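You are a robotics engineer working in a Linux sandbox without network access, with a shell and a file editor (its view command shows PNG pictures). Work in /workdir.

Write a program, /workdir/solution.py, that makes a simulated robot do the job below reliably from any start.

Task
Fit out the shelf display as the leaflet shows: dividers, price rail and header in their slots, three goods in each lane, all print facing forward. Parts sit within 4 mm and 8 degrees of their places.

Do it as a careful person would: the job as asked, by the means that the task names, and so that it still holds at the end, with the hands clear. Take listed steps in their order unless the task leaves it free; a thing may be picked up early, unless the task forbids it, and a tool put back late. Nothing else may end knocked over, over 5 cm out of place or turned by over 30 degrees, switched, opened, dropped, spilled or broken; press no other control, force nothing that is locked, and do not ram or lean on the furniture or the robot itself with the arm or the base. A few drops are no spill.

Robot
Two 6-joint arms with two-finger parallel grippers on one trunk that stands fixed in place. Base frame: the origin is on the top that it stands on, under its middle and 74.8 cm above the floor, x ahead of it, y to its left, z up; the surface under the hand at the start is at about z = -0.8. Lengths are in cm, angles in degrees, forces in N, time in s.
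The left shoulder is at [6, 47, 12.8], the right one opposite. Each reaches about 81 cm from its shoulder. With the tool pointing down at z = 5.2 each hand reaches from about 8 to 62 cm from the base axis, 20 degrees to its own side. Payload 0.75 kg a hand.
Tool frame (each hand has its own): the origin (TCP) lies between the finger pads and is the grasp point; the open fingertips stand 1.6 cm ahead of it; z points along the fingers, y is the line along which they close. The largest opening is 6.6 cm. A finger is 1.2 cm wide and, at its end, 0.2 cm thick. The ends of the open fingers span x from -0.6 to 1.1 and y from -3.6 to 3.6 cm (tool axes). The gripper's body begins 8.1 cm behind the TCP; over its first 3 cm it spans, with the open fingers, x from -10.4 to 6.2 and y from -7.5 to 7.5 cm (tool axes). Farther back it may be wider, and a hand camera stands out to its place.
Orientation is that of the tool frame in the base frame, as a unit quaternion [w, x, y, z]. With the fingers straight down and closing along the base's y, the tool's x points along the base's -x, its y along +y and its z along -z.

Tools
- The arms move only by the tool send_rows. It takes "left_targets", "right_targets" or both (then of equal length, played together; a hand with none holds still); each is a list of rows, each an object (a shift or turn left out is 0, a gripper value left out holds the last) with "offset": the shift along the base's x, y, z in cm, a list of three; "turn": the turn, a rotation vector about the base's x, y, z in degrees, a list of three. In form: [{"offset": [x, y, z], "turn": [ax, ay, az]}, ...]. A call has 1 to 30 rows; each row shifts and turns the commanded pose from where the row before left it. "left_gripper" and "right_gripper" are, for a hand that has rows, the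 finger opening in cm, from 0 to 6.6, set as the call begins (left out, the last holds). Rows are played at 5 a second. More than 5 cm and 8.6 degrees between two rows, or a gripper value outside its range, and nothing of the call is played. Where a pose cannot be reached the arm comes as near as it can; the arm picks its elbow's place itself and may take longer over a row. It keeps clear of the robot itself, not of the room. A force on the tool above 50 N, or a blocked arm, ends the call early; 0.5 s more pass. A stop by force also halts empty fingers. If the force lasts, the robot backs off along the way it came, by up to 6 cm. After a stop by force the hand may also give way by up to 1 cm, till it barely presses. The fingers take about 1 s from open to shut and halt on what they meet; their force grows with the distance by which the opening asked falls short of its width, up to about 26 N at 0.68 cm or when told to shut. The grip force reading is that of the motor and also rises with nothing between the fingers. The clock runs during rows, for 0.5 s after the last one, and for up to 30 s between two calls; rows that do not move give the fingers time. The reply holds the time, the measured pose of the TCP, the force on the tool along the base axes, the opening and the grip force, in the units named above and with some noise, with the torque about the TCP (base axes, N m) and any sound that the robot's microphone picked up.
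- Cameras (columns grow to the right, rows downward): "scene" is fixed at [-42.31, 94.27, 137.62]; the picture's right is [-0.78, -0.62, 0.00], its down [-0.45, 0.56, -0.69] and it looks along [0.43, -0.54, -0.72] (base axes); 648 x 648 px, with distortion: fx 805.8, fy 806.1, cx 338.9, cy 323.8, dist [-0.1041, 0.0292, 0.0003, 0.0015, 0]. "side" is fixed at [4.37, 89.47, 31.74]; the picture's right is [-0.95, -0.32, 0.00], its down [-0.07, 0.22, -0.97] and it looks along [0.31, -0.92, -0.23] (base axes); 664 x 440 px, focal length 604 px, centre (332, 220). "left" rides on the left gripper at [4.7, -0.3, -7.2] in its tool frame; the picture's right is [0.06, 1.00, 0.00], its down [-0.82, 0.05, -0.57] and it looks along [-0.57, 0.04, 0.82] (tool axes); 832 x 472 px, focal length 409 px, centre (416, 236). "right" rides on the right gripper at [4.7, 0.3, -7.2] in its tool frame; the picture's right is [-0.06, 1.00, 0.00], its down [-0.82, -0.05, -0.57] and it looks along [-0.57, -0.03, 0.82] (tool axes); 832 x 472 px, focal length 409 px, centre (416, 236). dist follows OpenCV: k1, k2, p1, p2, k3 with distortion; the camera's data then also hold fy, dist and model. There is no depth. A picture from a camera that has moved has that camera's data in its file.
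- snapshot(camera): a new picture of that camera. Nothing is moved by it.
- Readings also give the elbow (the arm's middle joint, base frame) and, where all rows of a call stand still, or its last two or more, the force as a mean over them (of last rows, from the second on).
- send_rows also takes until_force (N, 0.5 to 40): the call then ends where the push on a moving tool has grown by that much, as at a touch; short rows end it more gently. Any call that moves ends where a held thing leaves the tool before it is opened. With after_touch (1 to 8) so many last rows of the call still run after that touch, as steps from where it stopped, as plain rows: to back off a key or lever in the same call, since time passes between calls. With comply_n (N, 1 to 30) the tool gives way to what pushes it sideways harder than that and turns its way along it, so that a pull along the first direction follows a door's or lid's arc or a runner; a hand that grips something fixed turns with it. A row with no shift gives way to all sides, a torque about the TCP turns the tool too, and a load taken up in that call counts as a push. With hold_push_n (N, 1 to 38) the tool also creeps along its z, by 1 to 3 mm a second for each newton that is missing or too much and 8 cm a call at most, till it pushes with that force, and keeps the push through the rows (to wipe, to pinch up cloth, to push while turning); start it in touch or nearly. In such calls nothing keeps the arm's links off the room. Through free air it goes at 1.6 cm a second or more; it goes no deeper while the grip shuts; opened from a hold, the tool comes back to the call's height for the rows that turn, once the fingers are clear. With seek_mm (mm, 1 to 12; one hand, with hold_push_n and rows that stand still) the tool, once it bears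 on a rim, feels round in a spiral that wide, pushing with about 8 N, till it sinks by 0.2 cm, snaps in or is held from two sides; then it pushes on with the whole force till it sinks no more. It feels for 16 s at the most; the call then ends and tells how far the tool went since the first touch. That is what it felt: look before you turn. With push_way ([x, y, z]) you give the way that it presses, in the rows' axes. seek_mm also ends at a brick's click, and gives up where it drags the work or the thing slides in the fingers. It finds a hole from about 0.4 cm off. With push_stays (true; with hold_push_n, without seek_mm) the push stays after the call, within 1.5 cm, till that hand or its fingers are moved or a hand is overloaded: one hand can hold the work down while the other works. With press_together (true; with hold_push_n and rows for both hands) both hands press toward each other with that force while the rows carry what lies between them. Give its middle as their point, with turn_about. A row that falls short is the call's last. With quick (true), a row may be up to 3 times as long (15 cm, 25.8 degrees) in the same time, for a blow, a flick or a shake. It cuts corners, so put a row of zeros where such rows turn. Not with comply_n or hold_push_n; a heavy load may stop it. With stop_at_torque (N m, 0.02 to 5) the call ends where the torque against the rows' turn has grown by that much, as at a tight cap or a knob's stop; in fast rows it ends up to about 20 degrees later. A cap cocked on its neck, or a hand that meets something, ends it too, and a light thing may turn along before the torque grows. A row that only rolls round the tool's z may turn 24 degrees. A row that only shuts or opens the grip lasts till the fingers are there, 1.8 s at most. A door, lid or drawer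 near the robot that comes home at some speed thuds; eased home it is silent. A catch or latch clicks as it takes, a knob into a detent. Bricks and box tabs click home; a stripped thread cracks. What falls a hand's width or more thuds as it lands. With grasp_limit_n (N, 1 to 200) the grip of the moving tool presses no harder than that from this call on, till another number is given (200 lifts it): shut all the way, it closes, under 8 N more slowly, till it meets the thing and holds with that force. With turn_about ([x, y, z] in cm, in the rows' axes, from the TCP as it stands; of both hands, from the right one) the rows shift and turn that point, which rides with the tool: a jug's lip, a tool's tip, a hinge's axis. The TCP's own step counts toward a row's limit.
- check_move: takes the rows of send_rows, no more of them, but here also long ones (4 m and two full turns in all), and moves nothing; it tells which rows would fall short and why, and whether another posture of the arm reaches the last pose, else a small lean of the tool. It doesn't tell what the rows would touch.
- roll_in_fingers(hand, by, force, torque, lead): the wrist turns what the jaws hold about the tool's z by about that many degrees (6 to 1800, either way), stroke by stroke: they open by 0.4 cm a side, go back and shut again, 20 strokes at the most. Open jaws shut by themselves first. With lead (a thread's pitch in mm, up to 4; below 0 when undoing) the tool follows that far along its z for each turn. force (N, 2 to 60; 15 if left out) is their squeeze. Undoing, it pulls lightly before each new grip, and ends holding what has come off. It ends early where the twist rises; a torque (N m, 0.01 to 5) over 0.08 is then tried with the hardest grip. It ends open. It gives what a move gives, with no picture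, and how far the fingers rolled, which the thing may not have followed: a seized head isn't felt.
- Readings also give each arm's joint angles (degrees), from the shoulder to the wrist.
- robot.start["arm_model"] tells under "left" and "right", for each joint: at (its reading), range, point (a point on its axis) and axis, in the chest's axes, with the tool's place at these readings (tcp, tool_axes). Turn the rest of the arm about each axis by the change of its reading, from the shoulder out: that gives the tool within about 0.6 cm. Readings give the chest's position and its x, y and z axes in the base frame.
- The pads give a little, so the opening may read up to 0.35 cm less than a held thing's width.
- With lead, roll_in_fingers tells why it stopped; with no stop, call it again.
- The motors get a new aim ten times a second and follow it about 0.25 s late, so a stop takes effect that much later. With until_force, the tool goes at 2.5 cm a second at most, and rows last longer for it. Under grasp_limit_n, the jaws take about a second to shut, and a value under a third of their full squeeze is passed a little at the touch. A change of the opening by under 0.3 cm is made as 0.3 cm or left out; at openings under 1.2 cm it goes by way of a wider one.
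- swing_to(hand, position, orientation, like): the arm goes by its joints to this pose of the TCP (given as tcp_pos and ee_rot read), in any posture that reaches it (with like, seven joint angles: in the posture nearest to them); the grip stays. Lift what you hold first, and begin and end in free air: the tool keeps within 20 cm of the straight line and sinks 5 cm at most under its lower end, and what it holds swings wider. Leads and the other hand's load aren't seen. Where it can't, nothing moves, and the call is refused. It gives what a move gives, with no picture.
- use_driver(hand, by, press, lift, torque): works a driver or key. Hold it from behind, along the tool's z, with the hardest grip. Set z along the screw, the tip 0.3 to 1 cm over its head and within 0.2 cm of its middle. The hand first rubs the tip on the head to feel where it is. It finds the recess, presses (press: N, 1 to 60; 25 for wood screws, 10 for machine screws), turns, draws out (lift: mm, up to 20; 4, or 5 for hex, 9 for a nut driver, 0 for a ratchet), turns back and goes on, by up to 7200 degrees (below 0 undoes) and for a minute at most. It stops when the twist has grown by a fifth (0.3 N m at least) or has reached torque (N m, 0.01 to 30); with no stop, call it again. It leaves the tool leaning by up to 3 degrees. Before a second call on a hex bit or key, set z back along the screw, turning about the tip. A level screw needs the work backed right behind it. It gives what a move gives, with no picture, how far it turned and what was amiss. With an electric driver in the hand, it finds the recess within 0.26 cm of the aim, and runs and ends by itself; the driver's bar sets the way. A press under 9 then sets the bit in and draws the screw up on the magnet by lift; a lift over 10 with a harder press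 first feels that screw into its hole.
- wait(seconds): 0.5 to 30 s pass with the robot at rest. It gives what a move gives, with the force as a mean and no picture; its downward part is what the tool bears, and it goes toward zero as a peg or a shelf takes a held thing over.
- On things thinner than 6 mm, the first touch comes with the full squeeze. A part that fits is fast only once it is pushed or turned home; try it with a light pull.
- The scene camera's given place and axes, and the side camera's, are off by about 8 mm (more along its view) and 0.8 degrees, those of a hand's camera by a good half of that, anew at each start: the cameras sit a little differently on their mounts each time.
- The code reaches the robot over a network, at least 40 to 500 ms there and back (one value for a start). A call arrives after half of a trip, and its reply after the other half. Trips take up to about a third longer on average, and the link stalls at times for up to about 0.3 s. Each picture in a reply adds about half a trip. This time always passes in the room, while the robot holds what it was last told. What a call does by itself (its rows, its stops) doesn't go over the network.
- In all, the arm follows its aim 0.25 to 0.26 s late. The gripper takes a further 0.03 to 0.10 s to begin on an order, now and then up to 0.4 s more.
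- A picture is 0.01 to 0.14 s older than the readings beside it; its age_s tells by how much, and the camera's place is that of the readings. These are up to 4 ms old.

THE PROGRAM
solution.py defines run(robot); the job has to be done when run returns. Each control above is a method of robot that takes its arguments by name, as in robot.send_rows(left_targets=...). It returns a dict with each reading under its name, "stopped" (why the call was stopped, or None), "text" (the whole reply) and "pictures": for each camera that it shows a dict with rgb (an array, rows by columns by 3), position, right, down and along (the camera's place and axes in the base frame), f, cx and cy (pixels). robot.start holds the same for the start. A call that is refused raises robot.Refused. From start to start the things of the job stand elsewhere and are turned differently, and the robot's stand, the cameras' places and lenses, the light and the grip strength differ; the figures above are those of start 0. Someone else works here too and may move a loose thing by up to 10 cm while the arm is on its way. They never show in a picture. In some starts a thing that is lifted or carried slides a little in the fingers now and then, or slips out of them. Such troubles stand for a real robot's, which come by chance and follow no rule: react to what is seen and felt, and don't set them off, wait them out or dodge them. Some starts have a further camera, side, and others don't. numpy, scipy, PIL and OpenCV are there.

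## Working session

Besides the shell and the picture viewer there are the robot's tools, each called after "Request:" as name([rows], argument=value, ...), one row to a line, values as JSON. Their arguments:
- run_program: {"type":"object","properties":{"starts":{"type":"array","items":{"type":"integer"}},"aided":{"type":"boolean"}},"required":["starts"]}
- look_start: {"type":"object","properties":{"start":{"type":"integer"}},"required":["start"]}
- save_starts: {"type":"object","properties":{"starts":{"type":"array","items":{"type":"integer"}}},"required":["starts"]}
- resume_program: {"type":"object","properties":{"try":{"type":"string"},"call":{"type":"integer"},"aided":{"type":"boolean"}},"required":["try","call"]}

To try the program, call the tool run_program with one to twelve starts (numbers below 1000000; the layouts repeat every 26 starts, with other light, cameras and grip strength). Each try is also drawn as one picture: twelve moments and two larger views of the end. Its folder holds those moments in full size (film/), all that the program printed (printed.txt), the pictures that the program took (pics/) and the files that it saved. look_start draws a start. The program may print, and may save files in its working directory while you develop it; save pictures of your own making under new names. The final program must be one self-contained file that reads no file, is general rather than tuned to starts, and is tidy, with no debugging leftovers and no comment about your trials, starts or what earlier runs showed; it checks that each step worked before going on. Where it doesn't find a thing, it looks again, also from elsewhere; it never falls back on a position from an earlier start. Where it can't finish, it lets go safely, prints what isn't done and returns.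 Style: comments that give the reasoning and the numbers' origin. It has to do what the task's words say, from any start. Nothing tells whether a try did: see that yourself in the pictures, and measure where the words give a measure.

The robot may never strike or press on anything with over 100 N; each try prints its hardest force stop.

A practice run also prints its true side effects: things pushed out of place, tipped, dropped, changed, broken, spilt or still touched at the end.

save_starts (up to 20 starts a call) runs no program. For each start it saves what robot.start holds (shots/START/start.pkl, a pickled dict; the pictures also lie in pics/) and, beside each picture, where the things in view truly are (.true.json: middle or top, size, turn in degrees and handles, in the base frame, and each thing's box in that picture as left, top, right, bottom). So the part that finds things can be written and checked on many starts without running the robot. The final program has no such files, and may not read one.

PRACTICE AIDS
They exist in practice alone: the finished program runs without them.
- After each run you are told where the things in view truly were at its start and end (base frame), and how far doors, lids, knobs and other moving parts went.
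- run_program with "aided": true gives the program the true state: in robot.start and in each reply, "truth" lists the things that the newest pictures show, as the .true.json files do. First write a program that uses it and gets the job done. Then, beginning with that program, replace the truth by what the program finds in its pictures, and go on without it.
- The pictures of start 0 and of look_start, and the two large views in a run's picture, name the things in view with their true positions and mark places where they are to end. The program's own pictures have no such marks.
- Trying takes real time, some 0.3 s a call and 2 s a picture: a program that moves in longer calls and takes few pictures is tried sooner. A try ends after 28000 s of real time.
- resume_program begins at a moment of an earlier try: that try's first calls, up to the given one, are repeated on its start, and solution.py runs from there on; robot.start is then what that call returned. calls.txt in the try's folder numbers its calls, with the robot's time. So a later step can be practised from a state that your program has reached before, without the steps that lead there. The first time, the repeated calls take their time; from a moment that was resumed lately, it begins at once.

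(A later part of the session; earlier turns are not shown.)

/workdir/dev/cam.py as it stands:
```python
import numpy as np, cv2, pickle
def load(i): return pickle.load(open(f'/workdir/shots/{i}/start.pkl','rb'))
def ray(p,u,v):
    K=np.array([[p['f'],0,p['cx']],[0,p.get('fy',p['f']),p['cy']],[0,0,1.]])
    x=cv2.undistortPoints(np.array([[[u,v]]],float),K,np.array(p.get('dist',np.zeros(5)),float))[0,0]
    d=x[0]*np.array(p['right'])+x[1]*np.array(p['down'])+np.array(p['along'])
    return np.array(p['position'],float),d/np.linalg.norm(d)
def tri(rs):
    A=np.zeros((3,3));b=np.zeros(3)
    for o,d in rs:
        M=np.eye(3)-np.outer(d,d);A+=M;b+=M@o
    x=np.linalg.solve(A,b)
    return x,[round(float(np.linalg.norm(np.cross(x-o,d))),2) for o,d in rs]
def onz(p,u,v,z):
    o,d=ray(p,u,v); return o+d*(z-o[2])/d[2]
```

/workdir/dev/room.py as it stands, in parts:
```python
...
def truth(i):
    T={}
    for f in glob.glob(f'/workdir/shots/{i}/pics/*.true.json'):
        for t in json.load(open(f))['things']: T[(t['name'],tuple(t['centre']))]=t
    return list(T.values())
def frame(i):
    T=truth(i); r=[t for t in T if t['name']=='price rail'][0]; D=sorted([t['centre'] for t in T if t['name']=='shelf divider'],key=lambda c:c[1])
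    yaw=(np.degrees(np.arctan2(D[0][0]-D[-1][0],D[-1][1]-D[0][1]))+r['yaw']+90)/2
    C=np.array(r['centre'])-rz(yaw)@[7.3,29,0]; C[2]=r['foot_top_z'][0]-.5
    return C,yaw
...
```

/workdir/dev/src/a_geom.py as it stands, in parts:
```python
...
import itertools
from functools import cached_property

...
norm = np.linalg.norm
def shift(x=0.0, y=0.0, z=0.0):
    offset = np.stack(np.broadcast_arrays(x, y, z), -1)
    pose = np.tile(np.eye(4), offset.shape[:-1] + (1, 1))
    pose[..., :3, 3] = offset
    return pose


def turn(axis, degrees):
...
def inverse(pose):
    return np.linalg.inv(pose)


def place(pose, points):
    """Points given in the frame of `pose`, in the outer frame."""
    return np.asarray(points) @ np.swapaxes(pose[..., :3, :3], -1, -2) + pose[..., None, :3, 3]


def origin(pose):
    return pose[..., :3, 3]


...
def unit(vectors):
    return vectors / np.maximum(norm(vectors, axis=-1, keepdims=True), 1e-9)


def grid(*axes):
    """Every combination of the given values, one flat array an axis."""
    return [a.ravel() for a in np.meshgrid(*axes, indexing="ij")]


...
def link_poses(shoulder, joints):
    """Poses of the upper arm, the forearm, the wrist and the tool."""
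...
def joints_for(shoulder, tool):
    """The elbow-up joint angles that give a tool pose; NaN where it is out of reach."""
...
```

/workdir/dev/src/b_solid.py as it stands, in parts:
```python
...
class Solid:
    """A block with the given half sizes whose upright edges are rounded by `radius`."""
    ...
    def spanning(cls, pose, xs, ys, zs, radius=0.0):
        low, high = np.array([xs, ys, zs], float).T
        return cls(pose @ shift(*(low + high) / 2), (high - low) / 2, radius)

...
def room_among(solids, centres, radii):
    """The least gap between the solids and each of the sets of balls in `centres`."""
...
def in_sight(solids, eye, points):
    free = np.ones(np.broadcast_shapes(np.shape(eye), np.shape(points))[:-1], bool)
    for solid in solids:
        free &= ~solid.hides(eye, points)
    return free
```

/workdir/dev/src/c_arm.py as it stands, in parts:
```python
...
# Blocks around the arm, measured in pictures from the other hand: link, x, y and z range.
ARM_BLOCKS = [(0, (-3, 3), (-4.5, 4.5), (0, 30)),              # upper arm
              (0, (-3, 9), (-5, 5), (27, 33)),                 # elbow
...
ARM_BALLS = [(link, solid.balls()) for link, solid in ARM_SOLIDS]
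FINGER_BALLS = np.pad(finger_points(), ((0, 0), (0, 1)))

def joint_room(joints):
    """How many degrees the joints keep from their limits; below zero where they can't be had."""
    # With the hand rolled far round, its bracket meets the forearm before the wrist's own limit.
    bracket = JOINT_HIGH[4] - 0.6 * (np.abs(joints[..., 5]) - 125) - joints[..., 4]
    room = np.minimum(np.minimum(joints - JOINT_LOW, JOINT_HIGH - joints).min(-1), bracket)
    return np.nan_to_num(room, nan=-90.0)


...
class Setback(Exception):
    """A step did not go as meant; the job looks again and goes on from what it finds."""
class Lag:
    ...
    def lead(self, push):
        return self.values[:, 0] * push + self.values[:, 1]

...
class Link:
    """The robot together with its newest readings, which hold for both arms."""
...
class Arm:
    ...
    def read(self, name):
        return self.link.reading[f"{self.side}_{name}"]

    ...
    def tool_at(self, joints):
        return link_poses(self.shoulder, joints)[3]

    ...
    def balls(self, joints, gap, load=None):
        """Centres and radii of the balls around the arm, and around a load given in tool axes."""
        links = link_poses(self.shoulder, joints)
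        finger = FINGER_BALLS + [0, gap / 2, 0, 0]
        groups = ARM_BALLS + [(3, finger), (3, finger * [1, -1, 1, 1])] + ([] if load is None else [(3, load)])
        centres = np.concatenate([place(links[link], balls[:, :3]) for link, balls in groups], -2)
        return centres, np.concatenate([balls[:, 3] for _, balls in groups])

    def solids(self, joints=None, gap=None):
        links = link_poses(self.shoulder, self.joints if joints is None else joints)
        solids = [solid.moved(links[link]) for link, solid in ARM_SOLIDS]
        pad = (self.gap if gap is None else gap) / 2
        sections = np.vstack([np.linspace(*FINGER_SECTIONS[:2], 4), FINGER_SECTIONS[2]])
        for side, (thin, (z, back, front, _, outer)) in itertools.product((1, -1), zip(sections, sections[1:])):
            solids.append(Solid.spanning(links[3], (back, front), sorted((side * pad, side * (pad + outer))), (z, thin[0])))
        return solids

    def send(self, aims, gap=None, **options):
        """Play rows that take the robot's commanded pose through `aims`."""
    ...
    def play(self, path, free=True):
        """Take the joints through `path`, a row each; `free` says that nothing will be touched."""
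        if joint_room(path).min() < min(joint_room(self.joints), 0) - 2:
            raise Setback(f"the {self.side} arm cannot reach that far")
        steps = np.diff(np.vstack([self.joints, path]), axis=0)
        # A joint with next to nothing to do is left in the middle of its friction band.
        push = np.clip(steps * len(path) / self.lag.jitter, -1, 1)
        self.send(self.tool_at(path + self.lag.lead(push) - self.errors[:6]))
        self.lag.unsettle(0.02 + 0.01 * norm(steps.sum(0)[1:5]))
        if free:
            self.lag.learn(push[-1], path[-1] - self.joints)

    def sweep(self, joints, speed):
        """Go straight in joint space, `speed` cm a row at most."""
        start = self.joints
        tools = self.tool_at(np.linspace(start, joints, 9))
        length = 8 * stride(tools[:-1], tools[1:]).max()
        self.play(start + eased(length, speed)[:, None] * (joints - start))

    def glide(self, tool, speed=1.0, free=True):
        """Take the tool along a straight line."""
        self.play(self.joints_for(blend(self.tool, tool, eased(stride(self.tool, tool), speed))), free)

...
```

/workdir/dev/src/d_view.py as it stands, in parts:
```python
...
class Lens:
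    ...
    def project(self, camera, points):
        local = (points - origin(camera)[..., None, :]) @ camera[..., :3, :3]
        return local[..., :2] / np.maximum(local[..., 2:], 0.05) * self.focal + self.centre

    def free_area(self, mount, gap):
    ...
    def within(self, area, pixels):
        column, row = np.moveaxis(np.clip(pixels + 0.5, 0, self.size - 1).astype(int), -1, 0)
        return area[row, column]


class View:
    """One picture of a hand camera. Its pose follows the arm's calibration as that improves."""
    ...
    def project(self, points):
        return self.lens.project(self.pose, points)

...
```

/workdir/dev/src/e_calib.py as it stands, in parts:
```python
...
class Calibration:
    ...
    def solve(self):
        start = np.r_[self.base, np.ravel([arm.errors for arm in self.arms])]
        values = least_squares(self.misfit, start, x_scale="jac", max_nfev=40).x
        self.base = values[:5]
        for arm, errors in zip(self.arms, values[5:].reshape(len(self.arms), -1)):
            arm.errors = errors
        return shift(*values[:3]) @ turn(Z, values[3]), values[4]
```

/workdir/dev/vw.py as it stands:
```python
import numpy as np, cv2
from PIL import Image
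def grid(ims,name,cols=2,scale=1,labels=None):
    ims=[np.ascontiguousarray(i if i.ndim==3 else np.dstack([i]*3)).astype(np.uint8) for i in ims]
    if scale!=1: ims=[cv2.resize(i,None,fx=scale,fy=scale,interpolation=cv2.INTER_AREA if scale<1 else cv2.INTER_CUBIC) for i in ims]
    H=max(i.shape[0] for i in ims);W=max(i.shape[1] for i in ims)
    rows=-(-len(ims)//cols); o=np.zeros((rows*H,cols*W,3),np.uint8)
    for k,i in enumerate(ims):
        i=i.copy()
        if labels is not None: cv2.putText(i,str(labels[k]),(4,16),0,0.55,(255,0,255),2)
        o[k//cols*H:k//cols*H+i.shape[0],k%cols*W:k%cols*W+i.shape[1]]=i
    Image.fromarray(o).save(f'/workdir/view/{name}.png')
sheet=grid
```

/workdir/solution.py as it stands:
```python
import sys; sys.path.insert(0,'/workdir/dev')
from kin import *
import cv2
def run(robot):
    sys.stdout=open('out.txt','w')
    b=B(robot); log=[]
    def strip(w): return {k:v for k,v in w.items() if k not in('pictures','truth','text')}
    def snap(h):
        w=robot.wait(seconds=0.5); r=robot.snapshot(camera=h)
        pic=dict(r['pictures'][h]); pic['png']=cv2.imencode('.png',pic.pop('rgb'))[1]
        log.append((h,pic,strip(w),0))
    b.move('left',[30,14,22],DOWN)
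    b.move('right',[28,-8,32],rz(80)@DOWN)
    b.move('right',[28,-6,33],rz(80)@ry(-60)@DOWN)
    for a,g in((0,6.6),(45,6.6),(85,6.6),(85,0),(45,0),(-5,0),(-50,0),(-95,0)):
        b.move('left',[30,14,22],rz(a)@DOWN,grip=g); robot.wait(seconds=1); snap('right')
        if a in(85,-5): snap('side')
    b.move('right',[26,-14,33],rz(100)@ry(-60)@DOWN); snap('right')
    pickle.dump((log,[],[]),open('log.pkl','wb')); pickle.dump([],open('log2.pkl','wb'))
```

View /workdir/view/a.png

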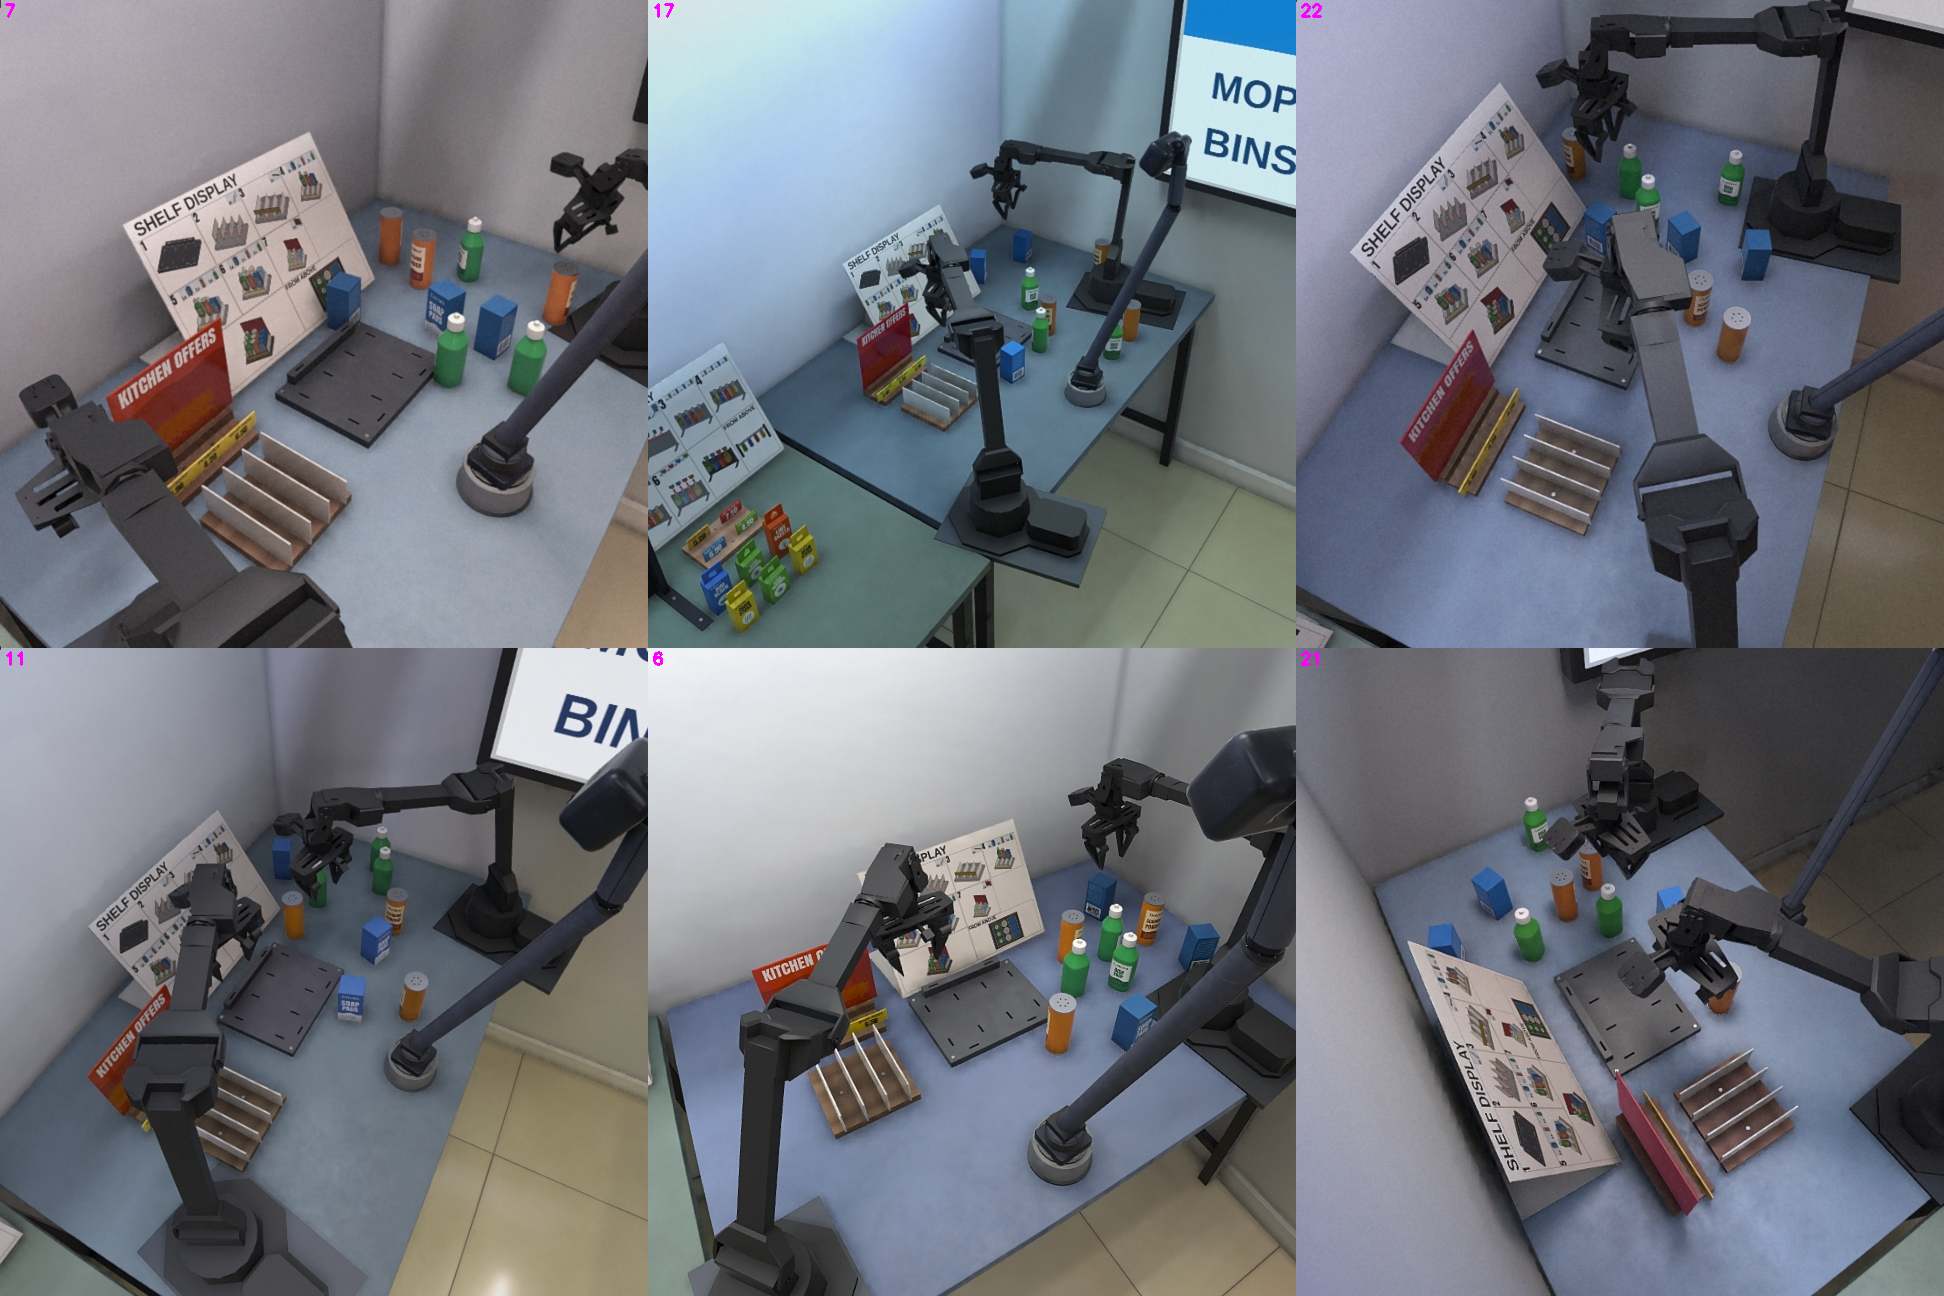

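```bash
cd /workdir/dev && python - <<'EOF'
p='/workdir/dev/src/c_arm.py'; s=open(p).read()
s=s.replace("(0, (-3, 3), (-4.5, 4.5), (0, 30)),  ","(0, (-3, 3), (-4.5, 4.5), (5, 30)),  ")
s=s.replace('''        self.send(self.tool_at(path + self.lag.lead(push) - self.errors[:6]))
''','''        aims = self.tool_at(path + self.lag.lead(push) - self.errors[:6])
        self.send([*aims, aims[-1], aims[-1]])  # two still rows let it come to rest before it is read
''')
s=s.replace('''    def solids(self, joints=None, gap=None):
''','''    def room(self, joints, solids, gap, load=None):
        """The least gap to the solids, and between the hand and its own shoulder."""
        centres, radii = self.balls(joints, gap, load)
        hand = place(inverse(link_poses(self.shoulder, joints)[0]), centres[..., FIRST_HAND_BALL:, :])
        return np.minimum(room_among(solids, centres, radii), room_among([SHOULDER], hand, radii[FIRST_HAND_BALL:]))

    def solids(self, joints=None, gap=None):
''')
s=s.replace('''FINGER_BALLS = np.pad''','''FIRST_HAND_BALL = sum(len(balls) for link, balls in ARM_BALLS if link < 3)
SHOULDER = Solid.spanning(np.eye(4), (-3.5, 3.5), (-5.5, 5.5), (-4, 30), 2.0)
FINGER_BALLS = np.pad''')
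open(p,'w').write(s)
EOF
cat > src/h_move.py <<'EOF'


# ---------------------------------------------------------------------------
# Getting about: routes that keep clear of everything, and places to look from.
# ---------------------------------------------------------------------------

MARGIN = 1.6  # a moving arm strays about a centimetre from its path
SWAY = np.array([0.8, 0.8, 0.6, 0.5, 0.5, 0.45])  # about how many cm the hand moves for a degree of each joint


def travel(first, second):
    return norm((second - first) * SWAY, axis=-1)


class Mover:
    def __init__(self, scene):
        self.scene, self.random = scene, np.random.default_rng(0)

    def waypoints(self, arm, ends, count):
        """Postures between and above the two ends."""
        tools = arm.tool_at(ends)
        share = self.random.uniform(-0.1, 1.1, (count, 1)).clip(0, 1)
        stray = self.random.normal(size=(count, 6)) * self.random.uniform(0, 1, (count, 1))
        rise = self.random.uniform(0, 24, count)
        poses = turn(Z, 70 * stray[:, 3]) @ tools[(share[:, 0] > self.random.uniform(size=count)).astype(int)]
        poses[:, :3, 3] = origin(tools[0]) + share * (origin(tools[1]) - origin(tools[0])) + stray[:, :3] * [10, 10, 0]
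        raised = shift(z=np.array([3, 6, 10, 14, 18]))[:, None] @ tools
        backed = tools @ shift(z=-np.array([4, 8, 13]))[:, None]
        poses = np.concatenate([*raised, *backed, shift(z=rise) @ poses])
        mixed = ends[0] + share * (ends[1] - ends[0]) + 20 * stray - np.outer(rise, [0, 1, 0, 0, 0, 0])
        return np.vstack([arm.joints_for(poses), mixed[::2]])

    def route(self, arm, goal, solids):
        """Postures that lead to `goal`, or None: A* over random waypoints, each leg checked when it comes up."""
        ends = np.array([arm.joints, goal])
        load = None if arm.load is None else arm.load.balls(arm.hold)
        tight = arm.room(ends, solids, arm.gap, load)
        upward = arm.tool_at(ends)[:, 2, :3]

        def allowed(joints):
            # Near an end that is itself in a tight spot, less than the margin has to do.
            needed = np.minimum(MARGIN, (tight - 0.2 + 0.08 * travel(joints[:, None], ends)).min(1))
            fine = arm.room(joints, solids, arm.gap, load) > needed
            if load is not None:  # tipping a load more than need be would twist it in the fingers
                tipped = norm(arm.tool_at(joints)[:, None, 2, :3] - upward, axis=-1).sum(1)
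                fine &= tipped < norm(upward[0] - upward[1]) + 0.5
            return fine

        for count in (0, 80, 400):
            nodes = self.waypoints(arm, ends, count)
            nodes = nodes[joint_room(nodes) > 2]
            nodes = np.vstack([ends, nodes[allowed(nodes)]]) if len(nodes) else ends
            apart = travel(nodes[:, None], nodes)
            queue, reached = [(0.0, 0.0, 0, 0)], {}
            for _ in range(60 + 5 * count):
                while queue and queue[0][2] in reached:
                    heapq.heappop(queue)
                if not queue:
                    break
                _, cost, node, before = heapq.heappop(queue)
                if not allowed(np.linspace(nodes[before], nodes[node], int(apart[before, node] / 1.5) + 2)).all():
                    continue
                reached[node] = [*reached.get(before, []), nodes[node]]
                if node == 1:
                    return reached[node][1:]
                for other in set(range(len(nodes))) - set(reached):
                    further = cost + apart[node, other] + 4
                    heapq.heappush(queue, (further + 1.3 * apart[other, 1] + 4 * (other != 1), further, other, node))
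        return None

    def go(self, arm, goal):
        route = self.route(arm, goal, self.scene.solids(arm))
        if route is None:
            raise Setback(f"the {arm.side} arm finds no free way")
        for joints in route:
            arm.sweep(joints, 3.0 if arm.load is None else 2.2)

    def viewpoint(self, arm, points, distance, elevation=(35, 85), azimuth=(0, 360), earlier=(), subject=None,
                  keep_off=(), haste=1.0):
        """The posture from which the camera best sees `points`, or None.

        The ranges say from where to look; directions other than those of the `earlier`
        views are preferred, and so is a short way there, the more the greater the `haste`.
        """
        count, centre = 4000, points.mean(0)
        spread = [self.random.uniform(*limits, count)
                  for limits in (azimuth, elevation, distance, (0, 360), (-20, 0), (-12, 12))]
        cameras = (shift(*centre) @ turn(Z, spread[0]) @ turn(Y, -90 - spread[1]) @ shift(z=-spread[2])
                   @ turn(Z, spread[3]) @ turn(X, spread[4]) @ turn(Y, spread[5]))
        joints = arm.joints_for(cameras @ inverse(arm.mount))
        usable = np.flatnonzero(joint_room(joints) > 3)[:600]
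        cameras, joints = cameras[usable], joints[usable]
        area = cv2.erode(arm.lens.free_area(arm.mount, arm.gap).astype(np.uint8), np.ones((31, 31))) > 0
        seen = arm.lens.within(area, arm.lens.project(cameras, points))
        seen &= in_sight([*self.scene.screens(arm, subject), *keep_off], origin(cameras)[:, None], points)
        fresh = np.full(len(joints), 0.9)
        for view in earlier:
            fresh = np.minimum(fresh, norm(unit(origin(cameras) - centre) - unit(origin(view.pose) - centre), axis=-1))
        score = 2 * seen.mean(1) + fresh - haste * travel(arm.joints, joints) / 250
        order = [k for k in np.argsort(-score) if seen[k].mean() > 0.25]
        solids = [*self.scene.solids(arm), *keep_off]
        for first in range(0, len(order), 40):
            some = joints[order[first:first + 40]]
            free = arm.room(some, solids, arm.gap) > MARGIN + 0.6
            if free.any():
                return some[free.argmax()]
        return None

    def snap(self, arm):
        picture = arm.link.robot.snapshot(camera=arm.side)["pictures"][arm.side]
        return View(arm, picture, arm.gap, self.scene.other(arm).solids())

    def look(self, arm, points, distance, **wishes):
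        """Go where the points can be seen and take a picture; a list of that one view, or of none."""
        for _ in range(2):
            joints = self.viewpoint(arm, points, distance, **wishes)
            if joints is not None:
                with suppress(Setback):
                    self.go(arm, joints)
                    return [self.snap(arm)]
        return []
EOF
sed -i 's/^from functools import cached_property/from contextlib import suppress\nfrom functools import cached_property/' src/a_geom.py
cd /workdir/dev && python - <<'EOF'
from room import *
np.set_printoptions(suppress=True,precision=1,linewidth=170)
G=[]
for i in range(26):
    if i==12: continue
    C,yaw=frame(i); T=truth(i)
    f=lambda t:(np.array(t['centre'])-C)@rz(yaw)
    l=[t for t in T if t['name']=='leaflet']
    g=np.array([f(t) for t in T if t['name'].split()[-1] in('box','can','bottle')])
    D=np.linalg.norm(g[:,None,:2]-g[:,:2],axis=-1)+99*np.eye(len(g))
    print(i,C,round(yaw,1),(f(l[0]),l[0]['size'],round(l[0]['yaw']+90-yaw,1),l[0]['tilt']) if l else '',g.min(0)[:2],g.max(0)[:2],D.min().round(1))
EOF
```

```text
0 [34.   0.7 -0.8] 2.2 (array([25.5, -0.1, 13. ]), [41.2, 18.9, 26.0], np.float64(-2.2), 0) [-17.8 -32.9] [20.6  4.6] 7.7
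1 [34.8 -3.2 -0.6] 0.8 (array([25.2, -2.9, 13. ]), [40.9, 18.8, 25.8], np.float64(0.2), 0) [-17.7 -43.6] [18.2  7.9] 9.1
2 [38.3 -7.3 -0.7] -1.0 (array([25.1, -3. , 14.2]), [44.9, 20.6, 28.3], np.float64(0.0), 0) [-24.4 -49.1] [10.3  1.2] 8.1
3 [34.1  3.  -0.2] 4.8 (array([25.3, -3. , 13.1]), [41.5, 19.0, 26.2], np.float64(0.2), 0) [-21.7 -43.4] [15.5 -4. ] 9.6
4 [38.6  0.7 -0.6] 3.1 (array([25.7, -0.1, 13.7]), [43.5, 19.9, 27.5], np.float64(-0.1), 0) [-22.9 -40. ] [18.   7.5] 8.1
5 [32.7 -1.9 -0.2] 2.1 (array([25.3, -4.1, 13.7]), [43.5, 20.0, 27.5], np.float64(-1.1), 0) [-22.4 -45.5] [24.6 -4.7] 9.7
6 [34.1 -8.4 -0.4] -5.0 (array([22.4, -6. , 12.4]), [39.4, 18.1, 24.9], np.float64(5.0), 0) [-21.7 -49.3] [14.5 -8.1] 9.6
7 [28.6 -0.2 -0.1] 13.9  [-22.5 -39.7] [17.3 -9. ] 9.7
8 [35.   1.3 -0.9] 11.1 (array([25. , -3. , 14.3]), [45.2, 20.7, 28.6], np.float64(-0.1), 0) [-26.9 -50.8] [19.8 -6.5] 7.6
9 [33.4 -0.1 -0.1] 2.9 (array([26.9, -5. , 13. ]), [41.1, 18.9, 26.0], np.float64(-0.9), 0) [-16.  -48.2] [12.3 -5.8] 9.0
10 [34.  -0.1 -0.4] 8.8 (array([25. , -3. , 13.8]), [43.5, 20.0, 27.5], np.float64(0.2), 0) [-22.5 -51.5] [15.8  4.4] 8.7
11 [32.   3.1 -0.2] 12.0 (array([24.3, -3.2, 13. ]), [41.1, 18.8, 26.0], np.float64(-1.0), 0) [-27.  -49.8] [20.8 -3.3] 8.4
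13 [33.5 -1.3 -0.9] 2.2 (array([25. , -3.3, 13.5]), [42.6, 19.5, 26.9], np.float64(-2.2), 0) [-28.  -47.3] [ 20.8 -10.3] 8.5
14 [36.6 -6.4 -0.6] 1.0 (array([25.3, -3. , 14.3]), [45.1, 20.7, 28.5], np.float64(0.0), 0) [-31.8 -44.4] [ 8.8 -1.6] 10.9
15 [34.4  2.5 -0.9] 9.0 (array([23.5, -4.2, 12.9]), [40.8, 18.7, 25.8], np.float64(-1.0), 0) [-29.6 -48.4] [15.7 -4.9] 8.8
16 [34.4  3.  -0.7] 10.0 (array([25.2, -2.9, 14.4]), [45.2, 20.7, 28.6], np.float64(0.0), 0) [-23.3 -39.8] [20.7  2.9] 7.6
17 [ 32.  -11.9  -0.2] -13.0 (array([25.8,  1.6, 13.2]), [41.7, 19.1, 26.3], np.float64(0.0), 0) [-32. -50.] [21.2  9.1] 8.2
18 [36.8  2.5 -0.1] 8.0 (array([22.4, -7.6, 14. ]), [44.1, 20.2, 27.8], np.float64(-1.0), 0) [-28.  -49.6] [4.9 4.7] 7.5
19 [35.2 -1.3 -0.5] 3.1 (array([23.8, -3.5, 12.2]), [38.9, 17.8, 24.6], np.float64(2.9), 0) [-17.8 -46.5] [20.5  4.2] 8.5
20 [30.1 -5.2 -0.7] -2.7 (array([24.5, -6.8, 13.9]), [44.0, 20.2, 27.8], np.float64(1.7), 0) [-14.3 -46.7] [18.7 -6.7] 7.5
21 [37.2 -5.6 -0.7] -4.8 (array([26. ,  5.2, 13.3]), [42.0, 19.3, 26.5], np.float64(-1.2), 0) [-18. -50.] [26.7  9.7] 10.3
22 [ 37.2 -11.7  -0.4] -6.8 (array([25.1, -3. , 13.7]), [43.5, 20.0, 27.5], np.float64(-0.2), 0) [-22.7 -39.3] [22.2 -2.4] 9.5
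23 [38.5  2.2 -0.9] 3.3 (array([23.8, -5.2, 12.8]), [40.4, 18.5, 25.5], np.float64(2.7), 0) [-29.5 -46.3] [19.2  7.7] 11.8
24 [37.6  2.6 -0.1] 7.9 (array([21.8, -3. , 12.9]), [40.9, 18.7, 25.8], np.float64(-2.9), 0) [-21.8 -46.4] [ 18.  -10.5] 9.8
25 [36.4 -4.5 -0.7] 4.9 (array([24.9, -4.8, 14.2]), [44.8, 20.6, 28.3], np.float64(1.1), 0) [-21.4 -48.4] [5.6 4.8] 9.7
```

```bash
cd /workdir/dev && cat > src/g_scene.py <<'EOF'


class Scene:
    def __init__(self, arms):
        self.arms = arms
        self.display, self.scale = shift(34, -3, 1.2), 1.0
        self.things = []
        base = np.eye(4)
        self.robot = [Solid.spanning(base, (-5.5, 5.5), (-5.5, 5.5), (0, 12), 5.0),
                      Solid.spanning(base, (-30, 3), (-6, 6), (12, 90), 2.0)]
        for arm in arms:
            foot = shift(*arm.shoulder[:2])
            self.robot += [Solid.spanning(foot, (-20, 7.5), (-7.5, 7.5), (0, 8.5), 7.0),
                           Solid.spanning(foot, (-21, 10.5), (-10.5, 10.5), (-1, 1.2))]
        self.room = [Solid.spanning(base, (27, 70), (-40, 45), (-5, 21.5)),
                     Solid.spanning(base, (-10, 70), (-38, 38), (-5, 15.5)),
                     Solid.spanning(base, (51, 90), (-45, 30), (-5, 29)),
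                     Solid.spanning(base, (62, 90), (-90, 90), (-5, 90)),
                     Solid.spanning(base, (-40, 20), (-70, -55), (31, 90))]

    @property
    def bench(self):
        return self.display @ shift(z=-BASE_THICKNESS * self.scale)

    def set_display(self, display, scale):
        self.display, self.scale = display, scale
        bench = self.bench
        self.room = [Solid.spanning(bench, (-40, 40), (-60, 60), (-5, 0)),
                     Solid.spanning(bench, (36, 60), (-90, 90), (0, 90)),
                     Solid.spanning(bench, (-60, 60), (-90, -59), (0, 90)),
                     Solid.spanning(bench, (-90, -16), (-70, -56), (30, 90)),
                     Solid.spanning(bench, (-36, 36), (-55, 14), (0, 14.4 * scale)),
                     Solid.spanning(bench, (-16, 16), (15, 42), (0, 8)),
                     Solid.spanning(bench, (9, 15), (16, 42), (0, 21 * scale)),
                     Solid.spanning(bench @ shift(12) @ turn(Y, 23), (0, 12), (-31, 28), (0, 31))]

    def other(self, arm):
        return self.arms[1 - self.arms.index(arm)]

    def solids(self, arm):
        return self.robot + self.room + self.other(arm).solids()

    def screens(self, arm, subject):
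        return self.robot + self.other(arm).solids()
EOF
cat > build.py <<'EOF'
"""build.py [dev-main]: concatenates src into dev/builds/bNNN.py and writes solution.py"""
import sys,glob,os,hashlib
src=''.join(open(f).read() for f in sorted(glob.glob('/workdir/dev/src/*.py')))
open('/workdir/dev/sol.py','w').write(src)
if len(sys.argv)>1:
    if sys.argv[1]=='-': sys.exit()
    open('/workdir/solution.py','w').write(open('/workdir/dev/shim.py').read()+open(sys.argv[1]).read())
else: open('/workdir/solution.py','w').write(src)
print(src.count('\n'),'lines')
EOF
cat > shim.py <<'EOF'
import os
os.environ['OPENBLAS_NUM_THREADS']='1'
import sys,pickle,time,traceback
sys.path.insert(0,'/workdir/dev')
import sol
from sol import *
from devtools import *
def run(robot):
    rec=Recorder(robot)
    try: main(rec)
    except BaseException:
        traceback.print_exc(file=sys.stdout); print(traceback.format_exc()[-500:],file=rec.stdout)
    finally: rec.close()
EOF
cat > devtools.py <<'EOF'
import sys,pickle,time,os
import numpy as np, cv2
cv2.setNumThreads(1)
np.set_printoptions(suppress=True,precision=2,linewidth=200)
class Pic(np.ndarray):
    pass
PATHS={}   # id-free lookup: picture fingerprint -> file
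def finger(a): return (a.shape,a[::37,::41].tobytes()[:600])
class Saver(pickle.Pickler):
    def persistent_id(s,o):
        if isinstance(o,Recorder): return ('robot',)
        if isinstance(o,np.ndarray) and o.ndim==3 and o.dtype==np.uint8 and finger(o) in PATHS: return ('pic',PATHS[finger(o)])
class Loader(pickle.Unpickler):
    robot=None
    def persistent_load(s,p):
        if p[0]=='robot': return s.robot
        if not hasattr(s,'c'): s.c={}
        if p[1] not in s.c:
            a=np.ascontiguousarray(cv2.imread(p[1])[...,::-1]); PATHS[finger(a)]=p[1]; s.c[p[1]]=a
        return s.c[p[1]]
def save(o,name):
    with open(name,'wb') as f: Saver(f).dump(o)
def restore(name,robot=None):
    l=Loader(open(name,'rb')); l.robot=robot; return l.load()
class Recorder:
    def __init__(s,robot):
        s.r=robot; s.start=robot.start; s.Refused=robot.Refused; s.n=0; s.log=[]; s.truth=robot.start.get('truth')
        s.stdout=sys.stdout; sys.stdout=open('out.txt','w',buffering=1); s.t0=time.time(); s.t=0
        s.note(robot.start); Recorder.me=s
    def note(s,r):
        for k,p in r.get('pictures',{}).items(): PATHS[finger(p['rgb'])]=os.path.abspath(f'pics/{s.n:03d}_{k}.png')
    def __getattr__(s,name):
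        f=getattr(s.r,name)
        def g(**a):
            s.n+=1
            r=f(**a); s.note(r)
            if 'truth' in r: s.truth=r['truth']
            s.t=r.get('t',s.t)
            s.log.append((s.n,name,a,{k:v for k,v in r.items() if k!='pictures'}))
            return r
        return g
    def close(s):
        pickle.dump(s.log,open('log.pkl','wb'))
        print('calls',s.n,'t',s.t,'real',round(time.time()-s.t0),'cpu',round(time.process_time()))
        sys.stdout.flush(); sys.stdout=s.stdout
EOF
cat > m_survey.py <<'EOF'
def main(robot):
    link=Link(robot); arms=[Arm(link,'left'),Arm(link,'right')]; left,right=arms
    scene=Scene(arms); mover=Mover(scene); cal=Calibration(arms); views=[]
    def look(arm,pts,dist,tag,**k):
        t=time.process_time()
        v=mover.look(arm,pts,dist,**k)
        print(robot.n,tag,arm.side,len(v),arm.joints,origin(arm.tool),arm.read('force'),'cpu %.1f'%(time.process_time()-t))
        for w in v: w.tag=tag; w.truth=robot.truth
        views.extend(v); return v
    for rounds in (2,6):
        for arm in arms:
            for k in range(8):
                if cal.count(arm)>=rounds: break
                pts=place(scene.display,SLOTS[:,:3]*scene.scale)
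                for v in look(arm,pts,(26,45),'cal',elevation=(48,88),earlier=[e.view for e in cal.slots if e.view.arm is arm],haste=0.0 if rounds>2 else 1):
                    print('   ',cal.add(v))
            if cal.base is not None:
                scene.set_display(*cal.solve()); print(cal.base,arm.errors)
            mover.go(arm,np.array([-10 if arm is left else 10,5,65,0,100,0.]))
    for arm in arms:
        print(arm.lag.values.T)
    for x,y in ((-26,-22),(-26,0),(-10,-18),(-10,-42),(5,-22),(5,-44),(20,-24),(20,-44)):
        pts=place(scene.bench,np.stack(grid([x-10,x,x+10],[y-12,y,y+12],[3,12]),-1))
        vs=[]
        for k in range(2): vs+=look(right,pts,(28,42),'goods',elevation=(45,85),earlier=vs)
    pts=place(scene.bench,np.stack(grid([-14,-5,4,12],[19,29,39],[5]),-1)); vs=[]
    for k in range(4): vs+=look(left,pts,(22,36),'rack',earlier=vs)
    pts=place(scene.bench,np.stack(grid([12],[19,29,39],[4,12,20]),-1)); vs=[]
    for k in range(2): vs+=look(left,pts,(22,36),'header',earlier=vs,elevation=(20,60),azimuth=(120,240))
    pts=place(scene.bench,np.stack(grid([18],[-26,-13,0,10,22],[0,10,20]),-1)); vs=[]
    for k in range(2): vs+=look(left,pts,(30,45),'leaflet',earlier=vs,elevation=(20,70),azimuth=(120,240))
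    pts=place(scene.bench,np.stack(grid([-30,-20,-10],[-57],[28,36,44]),-1)); vs=[]
    for k in range(3): vs+=look(right,pts,(28,45),'sign',earlier=vs,elevation=(-10,40),azimuth=(20,100))
    save((scene,cal,views),'survey.pkl')
    rng=np.random.default_rng(1)
    for arm in arms:
        for k in range(8):
            goal=shift(30+rng.uniform(-5,5),(1 if arm is left else -1)*(14+rng.uniform(-3,3)),24)@turn(Z,rng.uniform(-30,30))@turn(Y,180-rng.uniform(0,20))
            if k==0: mover.go(arm,arm.joints_for(goal))
            s=''
            for i in range(6):
                arm.glide(goal,2.0); s+=str(origin(arm.tool)-origin(goal))
            print(s)
        print(arm.lag.values.T)
        mover.go(arm,np.array([-10 if arm is left else 10,5,65,0,100,0.]))
EOF
python build.py m_survey.py && python -c "
from sol import *
print([len(b) for l,b in ARM_BALLS],len(FINGER_BALLS))"
```

```text
867 lines
[12, 6, 7, 2, 4, 14, 2] 50
```

Request:
run_program(starts=[0], aided=true)

```text
start 0: the program ran to its end; ended at 63 s after 23 calls; force stops 0; side effects: none; picture: runs/010_start0/film.png
truly, at the start (base frame, cm): shelf divider middle [27.4, 35.6, 2.8], turned 2.0 degrees; shelf divider middle [27.6, 31.5, 2.8], turned 2.0 degrees; shelf divider middle [27.8, 27.5, 2.8], turned 2.0 degrees; shelf divider middle [27.9, 23.4, 2.8], turned 2.0 degrees; price rail middle [40.2, 30.0, 1.7], turned -88.0 degrees; header board middle [45.1, 30.2, 10.0], turned -88.0 degrees; dish soap bottle middle [27.2, -20.2, 6.4], turned -115.0 degrees; dish soap bottle middle [32.2, -32.2, 6.4], turned 24.0 degrees; dish soap bottle middle [43.3, -13.8, 6.4], turned 9.0 degrees; scouring powder can middle [43.0, -21.8, 5.3], turned -60.0 degrees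; scouring powder can middle [43.3, -29.5, 5.3], turned -99.0 degrees; scouring powder can middle [22.7, -10.4, 5.3], turned -38.0 degrees; soap pad box middle [17.2, -26.7, 4.3], turned 131.0 degrees; soap pad box middle [16.7, 4.7, 4.3], turned -42.0 degrees; soap pad box middle [55.8, -31.1, 4.3], turned 20.0 degrees; leaflet middle [59.5, 1.6, 12.2], turned -90.0 degrees
truly, at the end (base frame, cm): shelf divider middle [27.4, 35.6, 2.8], turned 2.0 degrees; shelf divider middle [27.6, 31.5, 2.8], turned 2.0 degrees; shelf divider middle [27.8, 27.5, 2.8], turned 2.0 degrees; shelf divider middle [27.9, 23.4, 2.8], turned 2.0 degrees; price rail middle [40.2, 30.0, 1.7], turned -88.0 degrees; header board middle [45.1, 30.2, 10.0], turned -88.0 degrees; dish soap bottle middle [27.2, -20.2, 6.4], turned -115.0 degrees; dish soap bottle middle [32.2, -32.2, 6.4], turned 24.0 degrees; dish soap bottle middle [43.3, -13.8, 6.4], turned 9.0 degrees; scouring powder can middle [43.0, -21.8, 5.3], turned -60.0 degrees; scouring powder can middle [43.3, -29.5, 5.3], turned -99.0 degrees; scouring powder can middle [22.7, -10.4, 5.3], turned -38.0 degrees; soap pad box middle [17.2, -26.7, 4.3], turned 131.0 degrees; soap pad box middle [16.7, 4.7, 4.3], turned -42.0 degrees; soap pad box middle [55.8, -31.1, 4.3], turned 20.0 degrees; leaflet middle [59.5, 1.6, 12.2], turned -90.0 degrees
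y(start + eased(length, speed)[:, None] * (joints - start))
    ~~~~~~~~~^^^^^^^^^^^^^^^^^^^^^^^^^^^^^^^^^^^^^^^^^^^^^^^^^^^^^^^^^^
  File "/workdir/dev/sol.py", line 392, in play
    self.send([*aims, aims[-1], aims[-1]])  # two still rows let it come to rest before it is read
    ~~~~~~~~~^^^^^^^^^^^^^^^^^^^^^^^^^^^^^
  File "/workdir/dev/sol.py", line 382, in send
    raise Setback(f"the {self.side} arm was stopped: {self.link.reading['stopped']}")
sol.Setback: the left arm was stopped: None
```

```bash
cd /workdir/dev && cat ../runs/010_start0/out.txt | head -40; python - <<'EOF'
import pickle
L=pickle.load(open('/workdir/runs/010_start0/log.pkl','rb'))
for n,name,a,r in L:
    if name=='send_rows': print(n,[(k,len(v)) for k,v in a.items()],r['left_joint angles'],r['text'].split('\n')[0][:300])
print(L[-1][3]['text'])
EOF
```

```text
2 cal left 1 [-44.01   1.93  83.97 -29.54  79.17 -49.4 ] [29.38 10.97 27.98] [2.9, -3.1, 2.5] cpu 0.1
    True
4 cal left 1 [-77.54  14.94  61.56  -1.79  95.06 -71.16] [15.23  2.35 27.51] [-1.0, 5.0, -3.3] cpu 0.1
    True
[35.26  1.84  0.98  3.98  1.02] [ 0.01  0.32 -0.42  4.6   1.38  4.61 -0.05 -0.63  0.11 -0.15  0.3   0.29]
8 cal right 1 [ 69.2   13.93  58.94   8.98  82.79 109.7 ] [20.8   0.68 31.36] [0.7, 2.1, 0.3] cpu 0.1
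    True
10 cal right 1 [ 16.95  22.67  74.36  54.63  80.74 119.7 ] [ 47.83 -17.45  22.8 ] [-0.4, 1.0, 1.3] cpu 0.1
    True
[34.31  1.1   0.65  2.62  1.02] [-0.92  0.57 -1.55  2.69  1.8  -2.04  0.64  0.03  0.44 -0.08 -0.62  0.37]
14 cal left 1 [ -42.36   25.28   49.48  -18.35   82.5  -153.59] [42.14  5.61 27.82] [-3.7, 2.3, -1.0] cpu 0.1
    True
16 cal left 1 [ -64.38   20.35   67.74    4.     65.17 -155.33] [30.91 -2.03 22.07] [3.9, -5.6, 1.1] cpu 0.1
    True
19 cal left 1 [-37.28  -0.73 101.79 -21.12  52.17 148.58] [37.74 15.7  20.32] [3.7, -2.3, 0.6] cpu 0.1
    True
22 cal left 1 [-25.94  47.68  16.04 -36.17 109.55 145.93] [49.54 13.47 25.3 ] [-1.3, 2.0, -0.2] cpu 0.1
    True
[34.24  1.09  0.7   2.74  1.02] [-1.36  0.63 -0.39  4.84  1.33  4.1   0.07 -0.61  0.11  0.01 -0.35  0.33]
Traceback (most recent call last):
  File "solution.py", line 10, in run
    try: main(rec)
         ~~~~^^^^^
  File "solution.py", line 32, in main
    mover.go(arm,np.array([-10 if arm is left else 10,5,65,0,100,0.]))
    ~~~~~~~~^^^^^^^^^^^^^^^^^^^^^^^^^^^^^^^^^^^^^^^^^^^^^^^^^^^^^^^^^^
  File "/workdir/dev/sol.py", line 822, in go
    arm.sweep(joints, 3.0 if arm.load is None else 2.2)
    ~~~~~~~~~^^^^^^^^^^^^^^^^^^^^^^^^^^^^^^^^^^^^^^^^^^
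  File "/workdir/dev/sol.py", line 402, in sweep
    self.play(start + eased(length, speed)[:, None] * (joints - start))
    ~~~~~~~~~^^^^^^^^^^^^^^^^^^^^^^^^^^^^^^^^^^^^^^^^^^^^^^^^^^^^^^^^^^
  File "/workdir/dev/sol.py", line 392, in play
    self.send([*aims, aims[-1], aims[-1]])  # two still rows let it come to rest before it is read
    ~~~~~~~~~^^^^^^^^^^^^^^^^^^^^^^^^^^^^^
  File "/workdir/dev/sol.py", line 382, in send
    raise Setback(f"the {self.side} arm was stopped: {self.link.reading['stopped']}")
sol.Setback: the left arm was stopped: None
calls 23 t 62.9 real 34 cpu 2
1 [('left_targets', 11)] [44.0, 1.9, 0.0, 84.0, 29.5, 79.2, 49.4] t: 3.0
3 [('left_targets', 11)] [77.5, 14.9, 0.0, 61.7, 1.8, 94.9, 71.1] t: 6.4
5 [('left_targets', 22)] [9.2, 8.8, 0.0, 53.4, 6.5, 107.1, 4.1] t: 12.1
6 [('left_targets', 6)] [9.5, 4.3, 0.0, 64.7, 5.6, 99.0, 4.4] t: 14.1
7 [('right_targets', 14)] [9.5, 4.3, 0.0, 64.7, 5.6, 99.0, 4.4] t: 17.7
9 [('right_targets', 21)] [9.5, 4.3, 0.0, 64.7, 5.6, 99.0, 4.4] t: 23.1
11 [('right_targets', 30)] [9.5, 4.3, 0.0, 64.7, 5.6, 99.0, 4.4] t: 30.5
12 [('right_targets', 4)] [9.5, 4.3, 0.0, 64.7, 5.6, 99.0, 4.4] t: 32.1
13 [('left_targets', 30)] [41.1, 24.4, 0.0, 50.2, 23.0, 81.0, 158.0] t: 38.9
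15 [('left_targets', 10)] [63.1, 19.4, 0.0, 68.6, 0.6, 63.5, 159.8] t: 42.1
17 [('left_targets', 30)] [47.8, 7.0, 0.0, 89.0, 16.7, 54.2, -8.1] t: 49.5
18 [('left_targets', 27)] [36.0, -1.6, 0.0, 102.5, 25.6, 50.6, -144.0] t: 55.7
20 [('left_targets', 6)] [36.0, -2.1, 0.0, 97.5, 23.5, 57.3, -140.7] t: 58.1
21 [('left_targets', 11)] [24.6, 46.1, 0.0, 18.1, 40.7, 107.4, -142.0] t: 61.1
23 [('left_targets', 30)] [24.6, 47.1, 0.0, 15.4, 40.8, 108.3, -140.9] t: 62.9
t: 62.9
left_tcp_pos: [49.63, 13.39, 27.11]
left_ee_rot: [0.313, 0.944, -0.016, -0.107]
left_force: [-2.6, 0.9, -0.3]
left_moment: [-0.02, -0.03, 0.01]
left_finger_gap: 6.6
left_grasp_force: 0.0
left_joint angles: [24.6, 47.1, 0.0, 15.4, 40.8, 108.3, -140.9]
left_elbow: [29.73, 36.18, 28.92]
left hand out of reach, approached as far as the arm can: row 1 (row 1: the arm is stretched; short by 1.1 cm and 2.0 degrees)
right_tcp_pos: [45.59, -40.11, 32.57]
right_ee_rot: [0.089, -0.086, 0.992, 0.006]
right_force: [0.1, 0.5, -2.2]
right_moment: [0.04, -0.01, -0.04]
right_finger_gap: 6.6
right_grasp_force: 0.1
right_joint angles: [10.0, 4.7, 0.0, 65.9, -0.3, 99.4, 0.1]
right_elbow: [14.2, -45.5, 42.2]
left joints allow a turn about the tool's z of: [30.0, -310.0]
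chest position: [-0.01, -0.0, 12.79]
chest axes: [[1.0, 0.0, 0.0], [0.0, 1.0, 0.0], [0.0, 0.0, 1.0]]
```

```bash
cd /workdir/dev && cat > aims.py <<'EOF'
import pickle,sys
from sol import *
from cam import load
np.set_printoptions(suppress=True,precision=2,linewidth=200)
run=sys.argv[1]
L=pickle.load(open(f'/workdir/runs/{run}/log.pkl','rb')); st=load(int(run.split('start')[1]))
for side,sg in(('left',-1),('right',1)):
    aim=shift(*st[side+'_tcp_pos']); aim[:3,:3]=Rotation.from_matrix(np.transpose(st['arm_model'][side]['tool_axes'])).as_matrix()
    sh=np.array([6,-47*sg,12.8])
    for n,name,a,r in L:
        if side+'_targets' in a:
            q0=joints_for(sh,aim)
            for row in a[side+'_targets']:
                aim=aim.copy(); aim[:3,3]+=row['offset']; aim[:3,:3]=Rotation.from_rotvec(row['turn'],degrees=True).as_matrix()@aim[:3,:3]
            q=np.array(r[side+'_joint angles'])[[0,1,3,4,5,6]]*[sg,1,1,sg,1,sg]
            qa=joints_for(sh,aim)
            print(side,n,qa,np.sign(qa-q0).astype(int),q-qa,np.array(r[side+'_tcp_pos'])-aim[:3,3],origin(link_poses(sh,q)[3])-r[side+'_tcp_pos'])
EOF
python aims.py 010_start0
```

```text
left 1 [-43.78   1.24  84.48 -29.86  79.04 -48.42] [ 1 -1  1 -1 -1  1] [-0.22  0.66 -0.48  0.36  0.16 -0.98] [ 0.12 -0.22 -0.25] [-0.01  0.03 -0.01]
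left 3 [-77.74  14.94  61.81  -1.91  94.57 -71.36] [-1  1 -1  1  1 -1] [ 0.24 -0.04 -0.11  0.11  0.33  0.26] [0.18 0.15 0.12] [ 0.03 -0.01 -0.04]
left 5 [ -9.69   6.67  55.36  -5.01 105.59  -3.77] [ 1 -1 -1 -1  1  1] [ 0.49  2.13 -1.96 -1.49  1.51 -0.33] [ 0.51 -0.23 -0.52] [-0.01  0.01  0.  ]
left 6 [-10.35   2.7   66.74  -4.4   97.75  -4.87] [-1 -1  1  1 -1 -1] [ 0.85  1.6  -2.04 -1.2   1.25  0.47] [ 0.52  0.07 -0.05] [-0.02  0.03  0.02]
left 13 [ -40.86   22.89   53.34  -24.9    78.03 -156.55] [-1  1 -1 -1 -1 -1] [-0.24  1.51 -3.14  1.9   2.97 -1.45] [ 0.2   0.23 -0.08] [-0.01 -0.01  0.  ]
left 15 [ -62.75   17.14   70.92   -2.35   60.79 -158.4 ] [-1 -1  1  1 -1 -1] [-0.35  2.26 -2.32  1.75  2.71 -1.4 ] [ 0.26 -0.13 -1.04] [0.02 0.   0.01]
left 17 [-48.08   5.98  89.54 -15.32  53.52   7.62] [ 1 -1  1 -1 -1  1] [ 0.28  1.02 -0.54 -1.38  0.68  0.48] [-0.   -0.26 -0.53] [0.   0.01 0.01]
left 18 [-35.9   -3.26 104.94 -26.92  47.07 145.45] [ 1 -1  1 -1 -1  1] [-0.1   1.66 -2.44  1.32  3.53 -1.45] [-0.06 -0.17 -0.28] [ 0.05  0.02 -0.  ]
left 20 [-35.84  -4.08  99.6  -25.05  53.54 142.03] [ 1 -1 -1  1  1 -1] [-0.16  1.98 -2.1   1.55  3.76 -1.33] [-0.09  0.04 -0.82] [ 0.01 -0.01  0.01]
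left 21 [-24.25  38.44  32.67 -40.22  99.63 147.54] [ 1  1 -1 -1  1  1] [ -0.35   7.66 -14.57  -0.48   7.77  -5.54] [ 0.12 -0.15 -0.27] [0.03 0.03 0.03]
left 23 [-10.98   9.06  60.3  -11.48  96.3   22.3 ] [ 1 -1  1  1 -1 -1] [-13.62  38.04 -44.9  -29.32  12.   118.6 ] [  1.69 -21.45  -5.98] [ 0.04 -0.01 -0.02]
right 7 [ 68.81  12.66  59.4   10.59  81.99 108.95] [ 1 -1 -1  1 -1  1] [ 0.39  1.24 -0.4  -1.59  0.71  0.75] [ 0.27  0.16 -1.01] [ 0.    0.01 -0.  ]
right 9 [ 16.51  22.98  74.99  56.42  80.66 118.11] [-1  1  1  1 -1  1] [ 0.39 -0.38 -0.59 -1.72  0.04  1.49] [-0.1  -0.01  0.11] [ 0.01 -0.03  0.06]
right 11 [10.67  3.65 66.91  0.33 97.75  4.27] [-1 -1 -1 -1  1 -1] [-0.57  1.55 -0.61  1.47  1.05 -0.37] [ 0.29  0.19 -0.81] [-0.03 -0.03  0.  ]
right 12 [10.47  3.04 66.65 -1.58 98.33  0.35] [-1 -1 -1 -1  1 -1] [-0.47  1.66 -0.75  1.38  1.07 -0.25] [ 0.34  0.22 -0.77] [-0.03 -0.01 -0.04]
```

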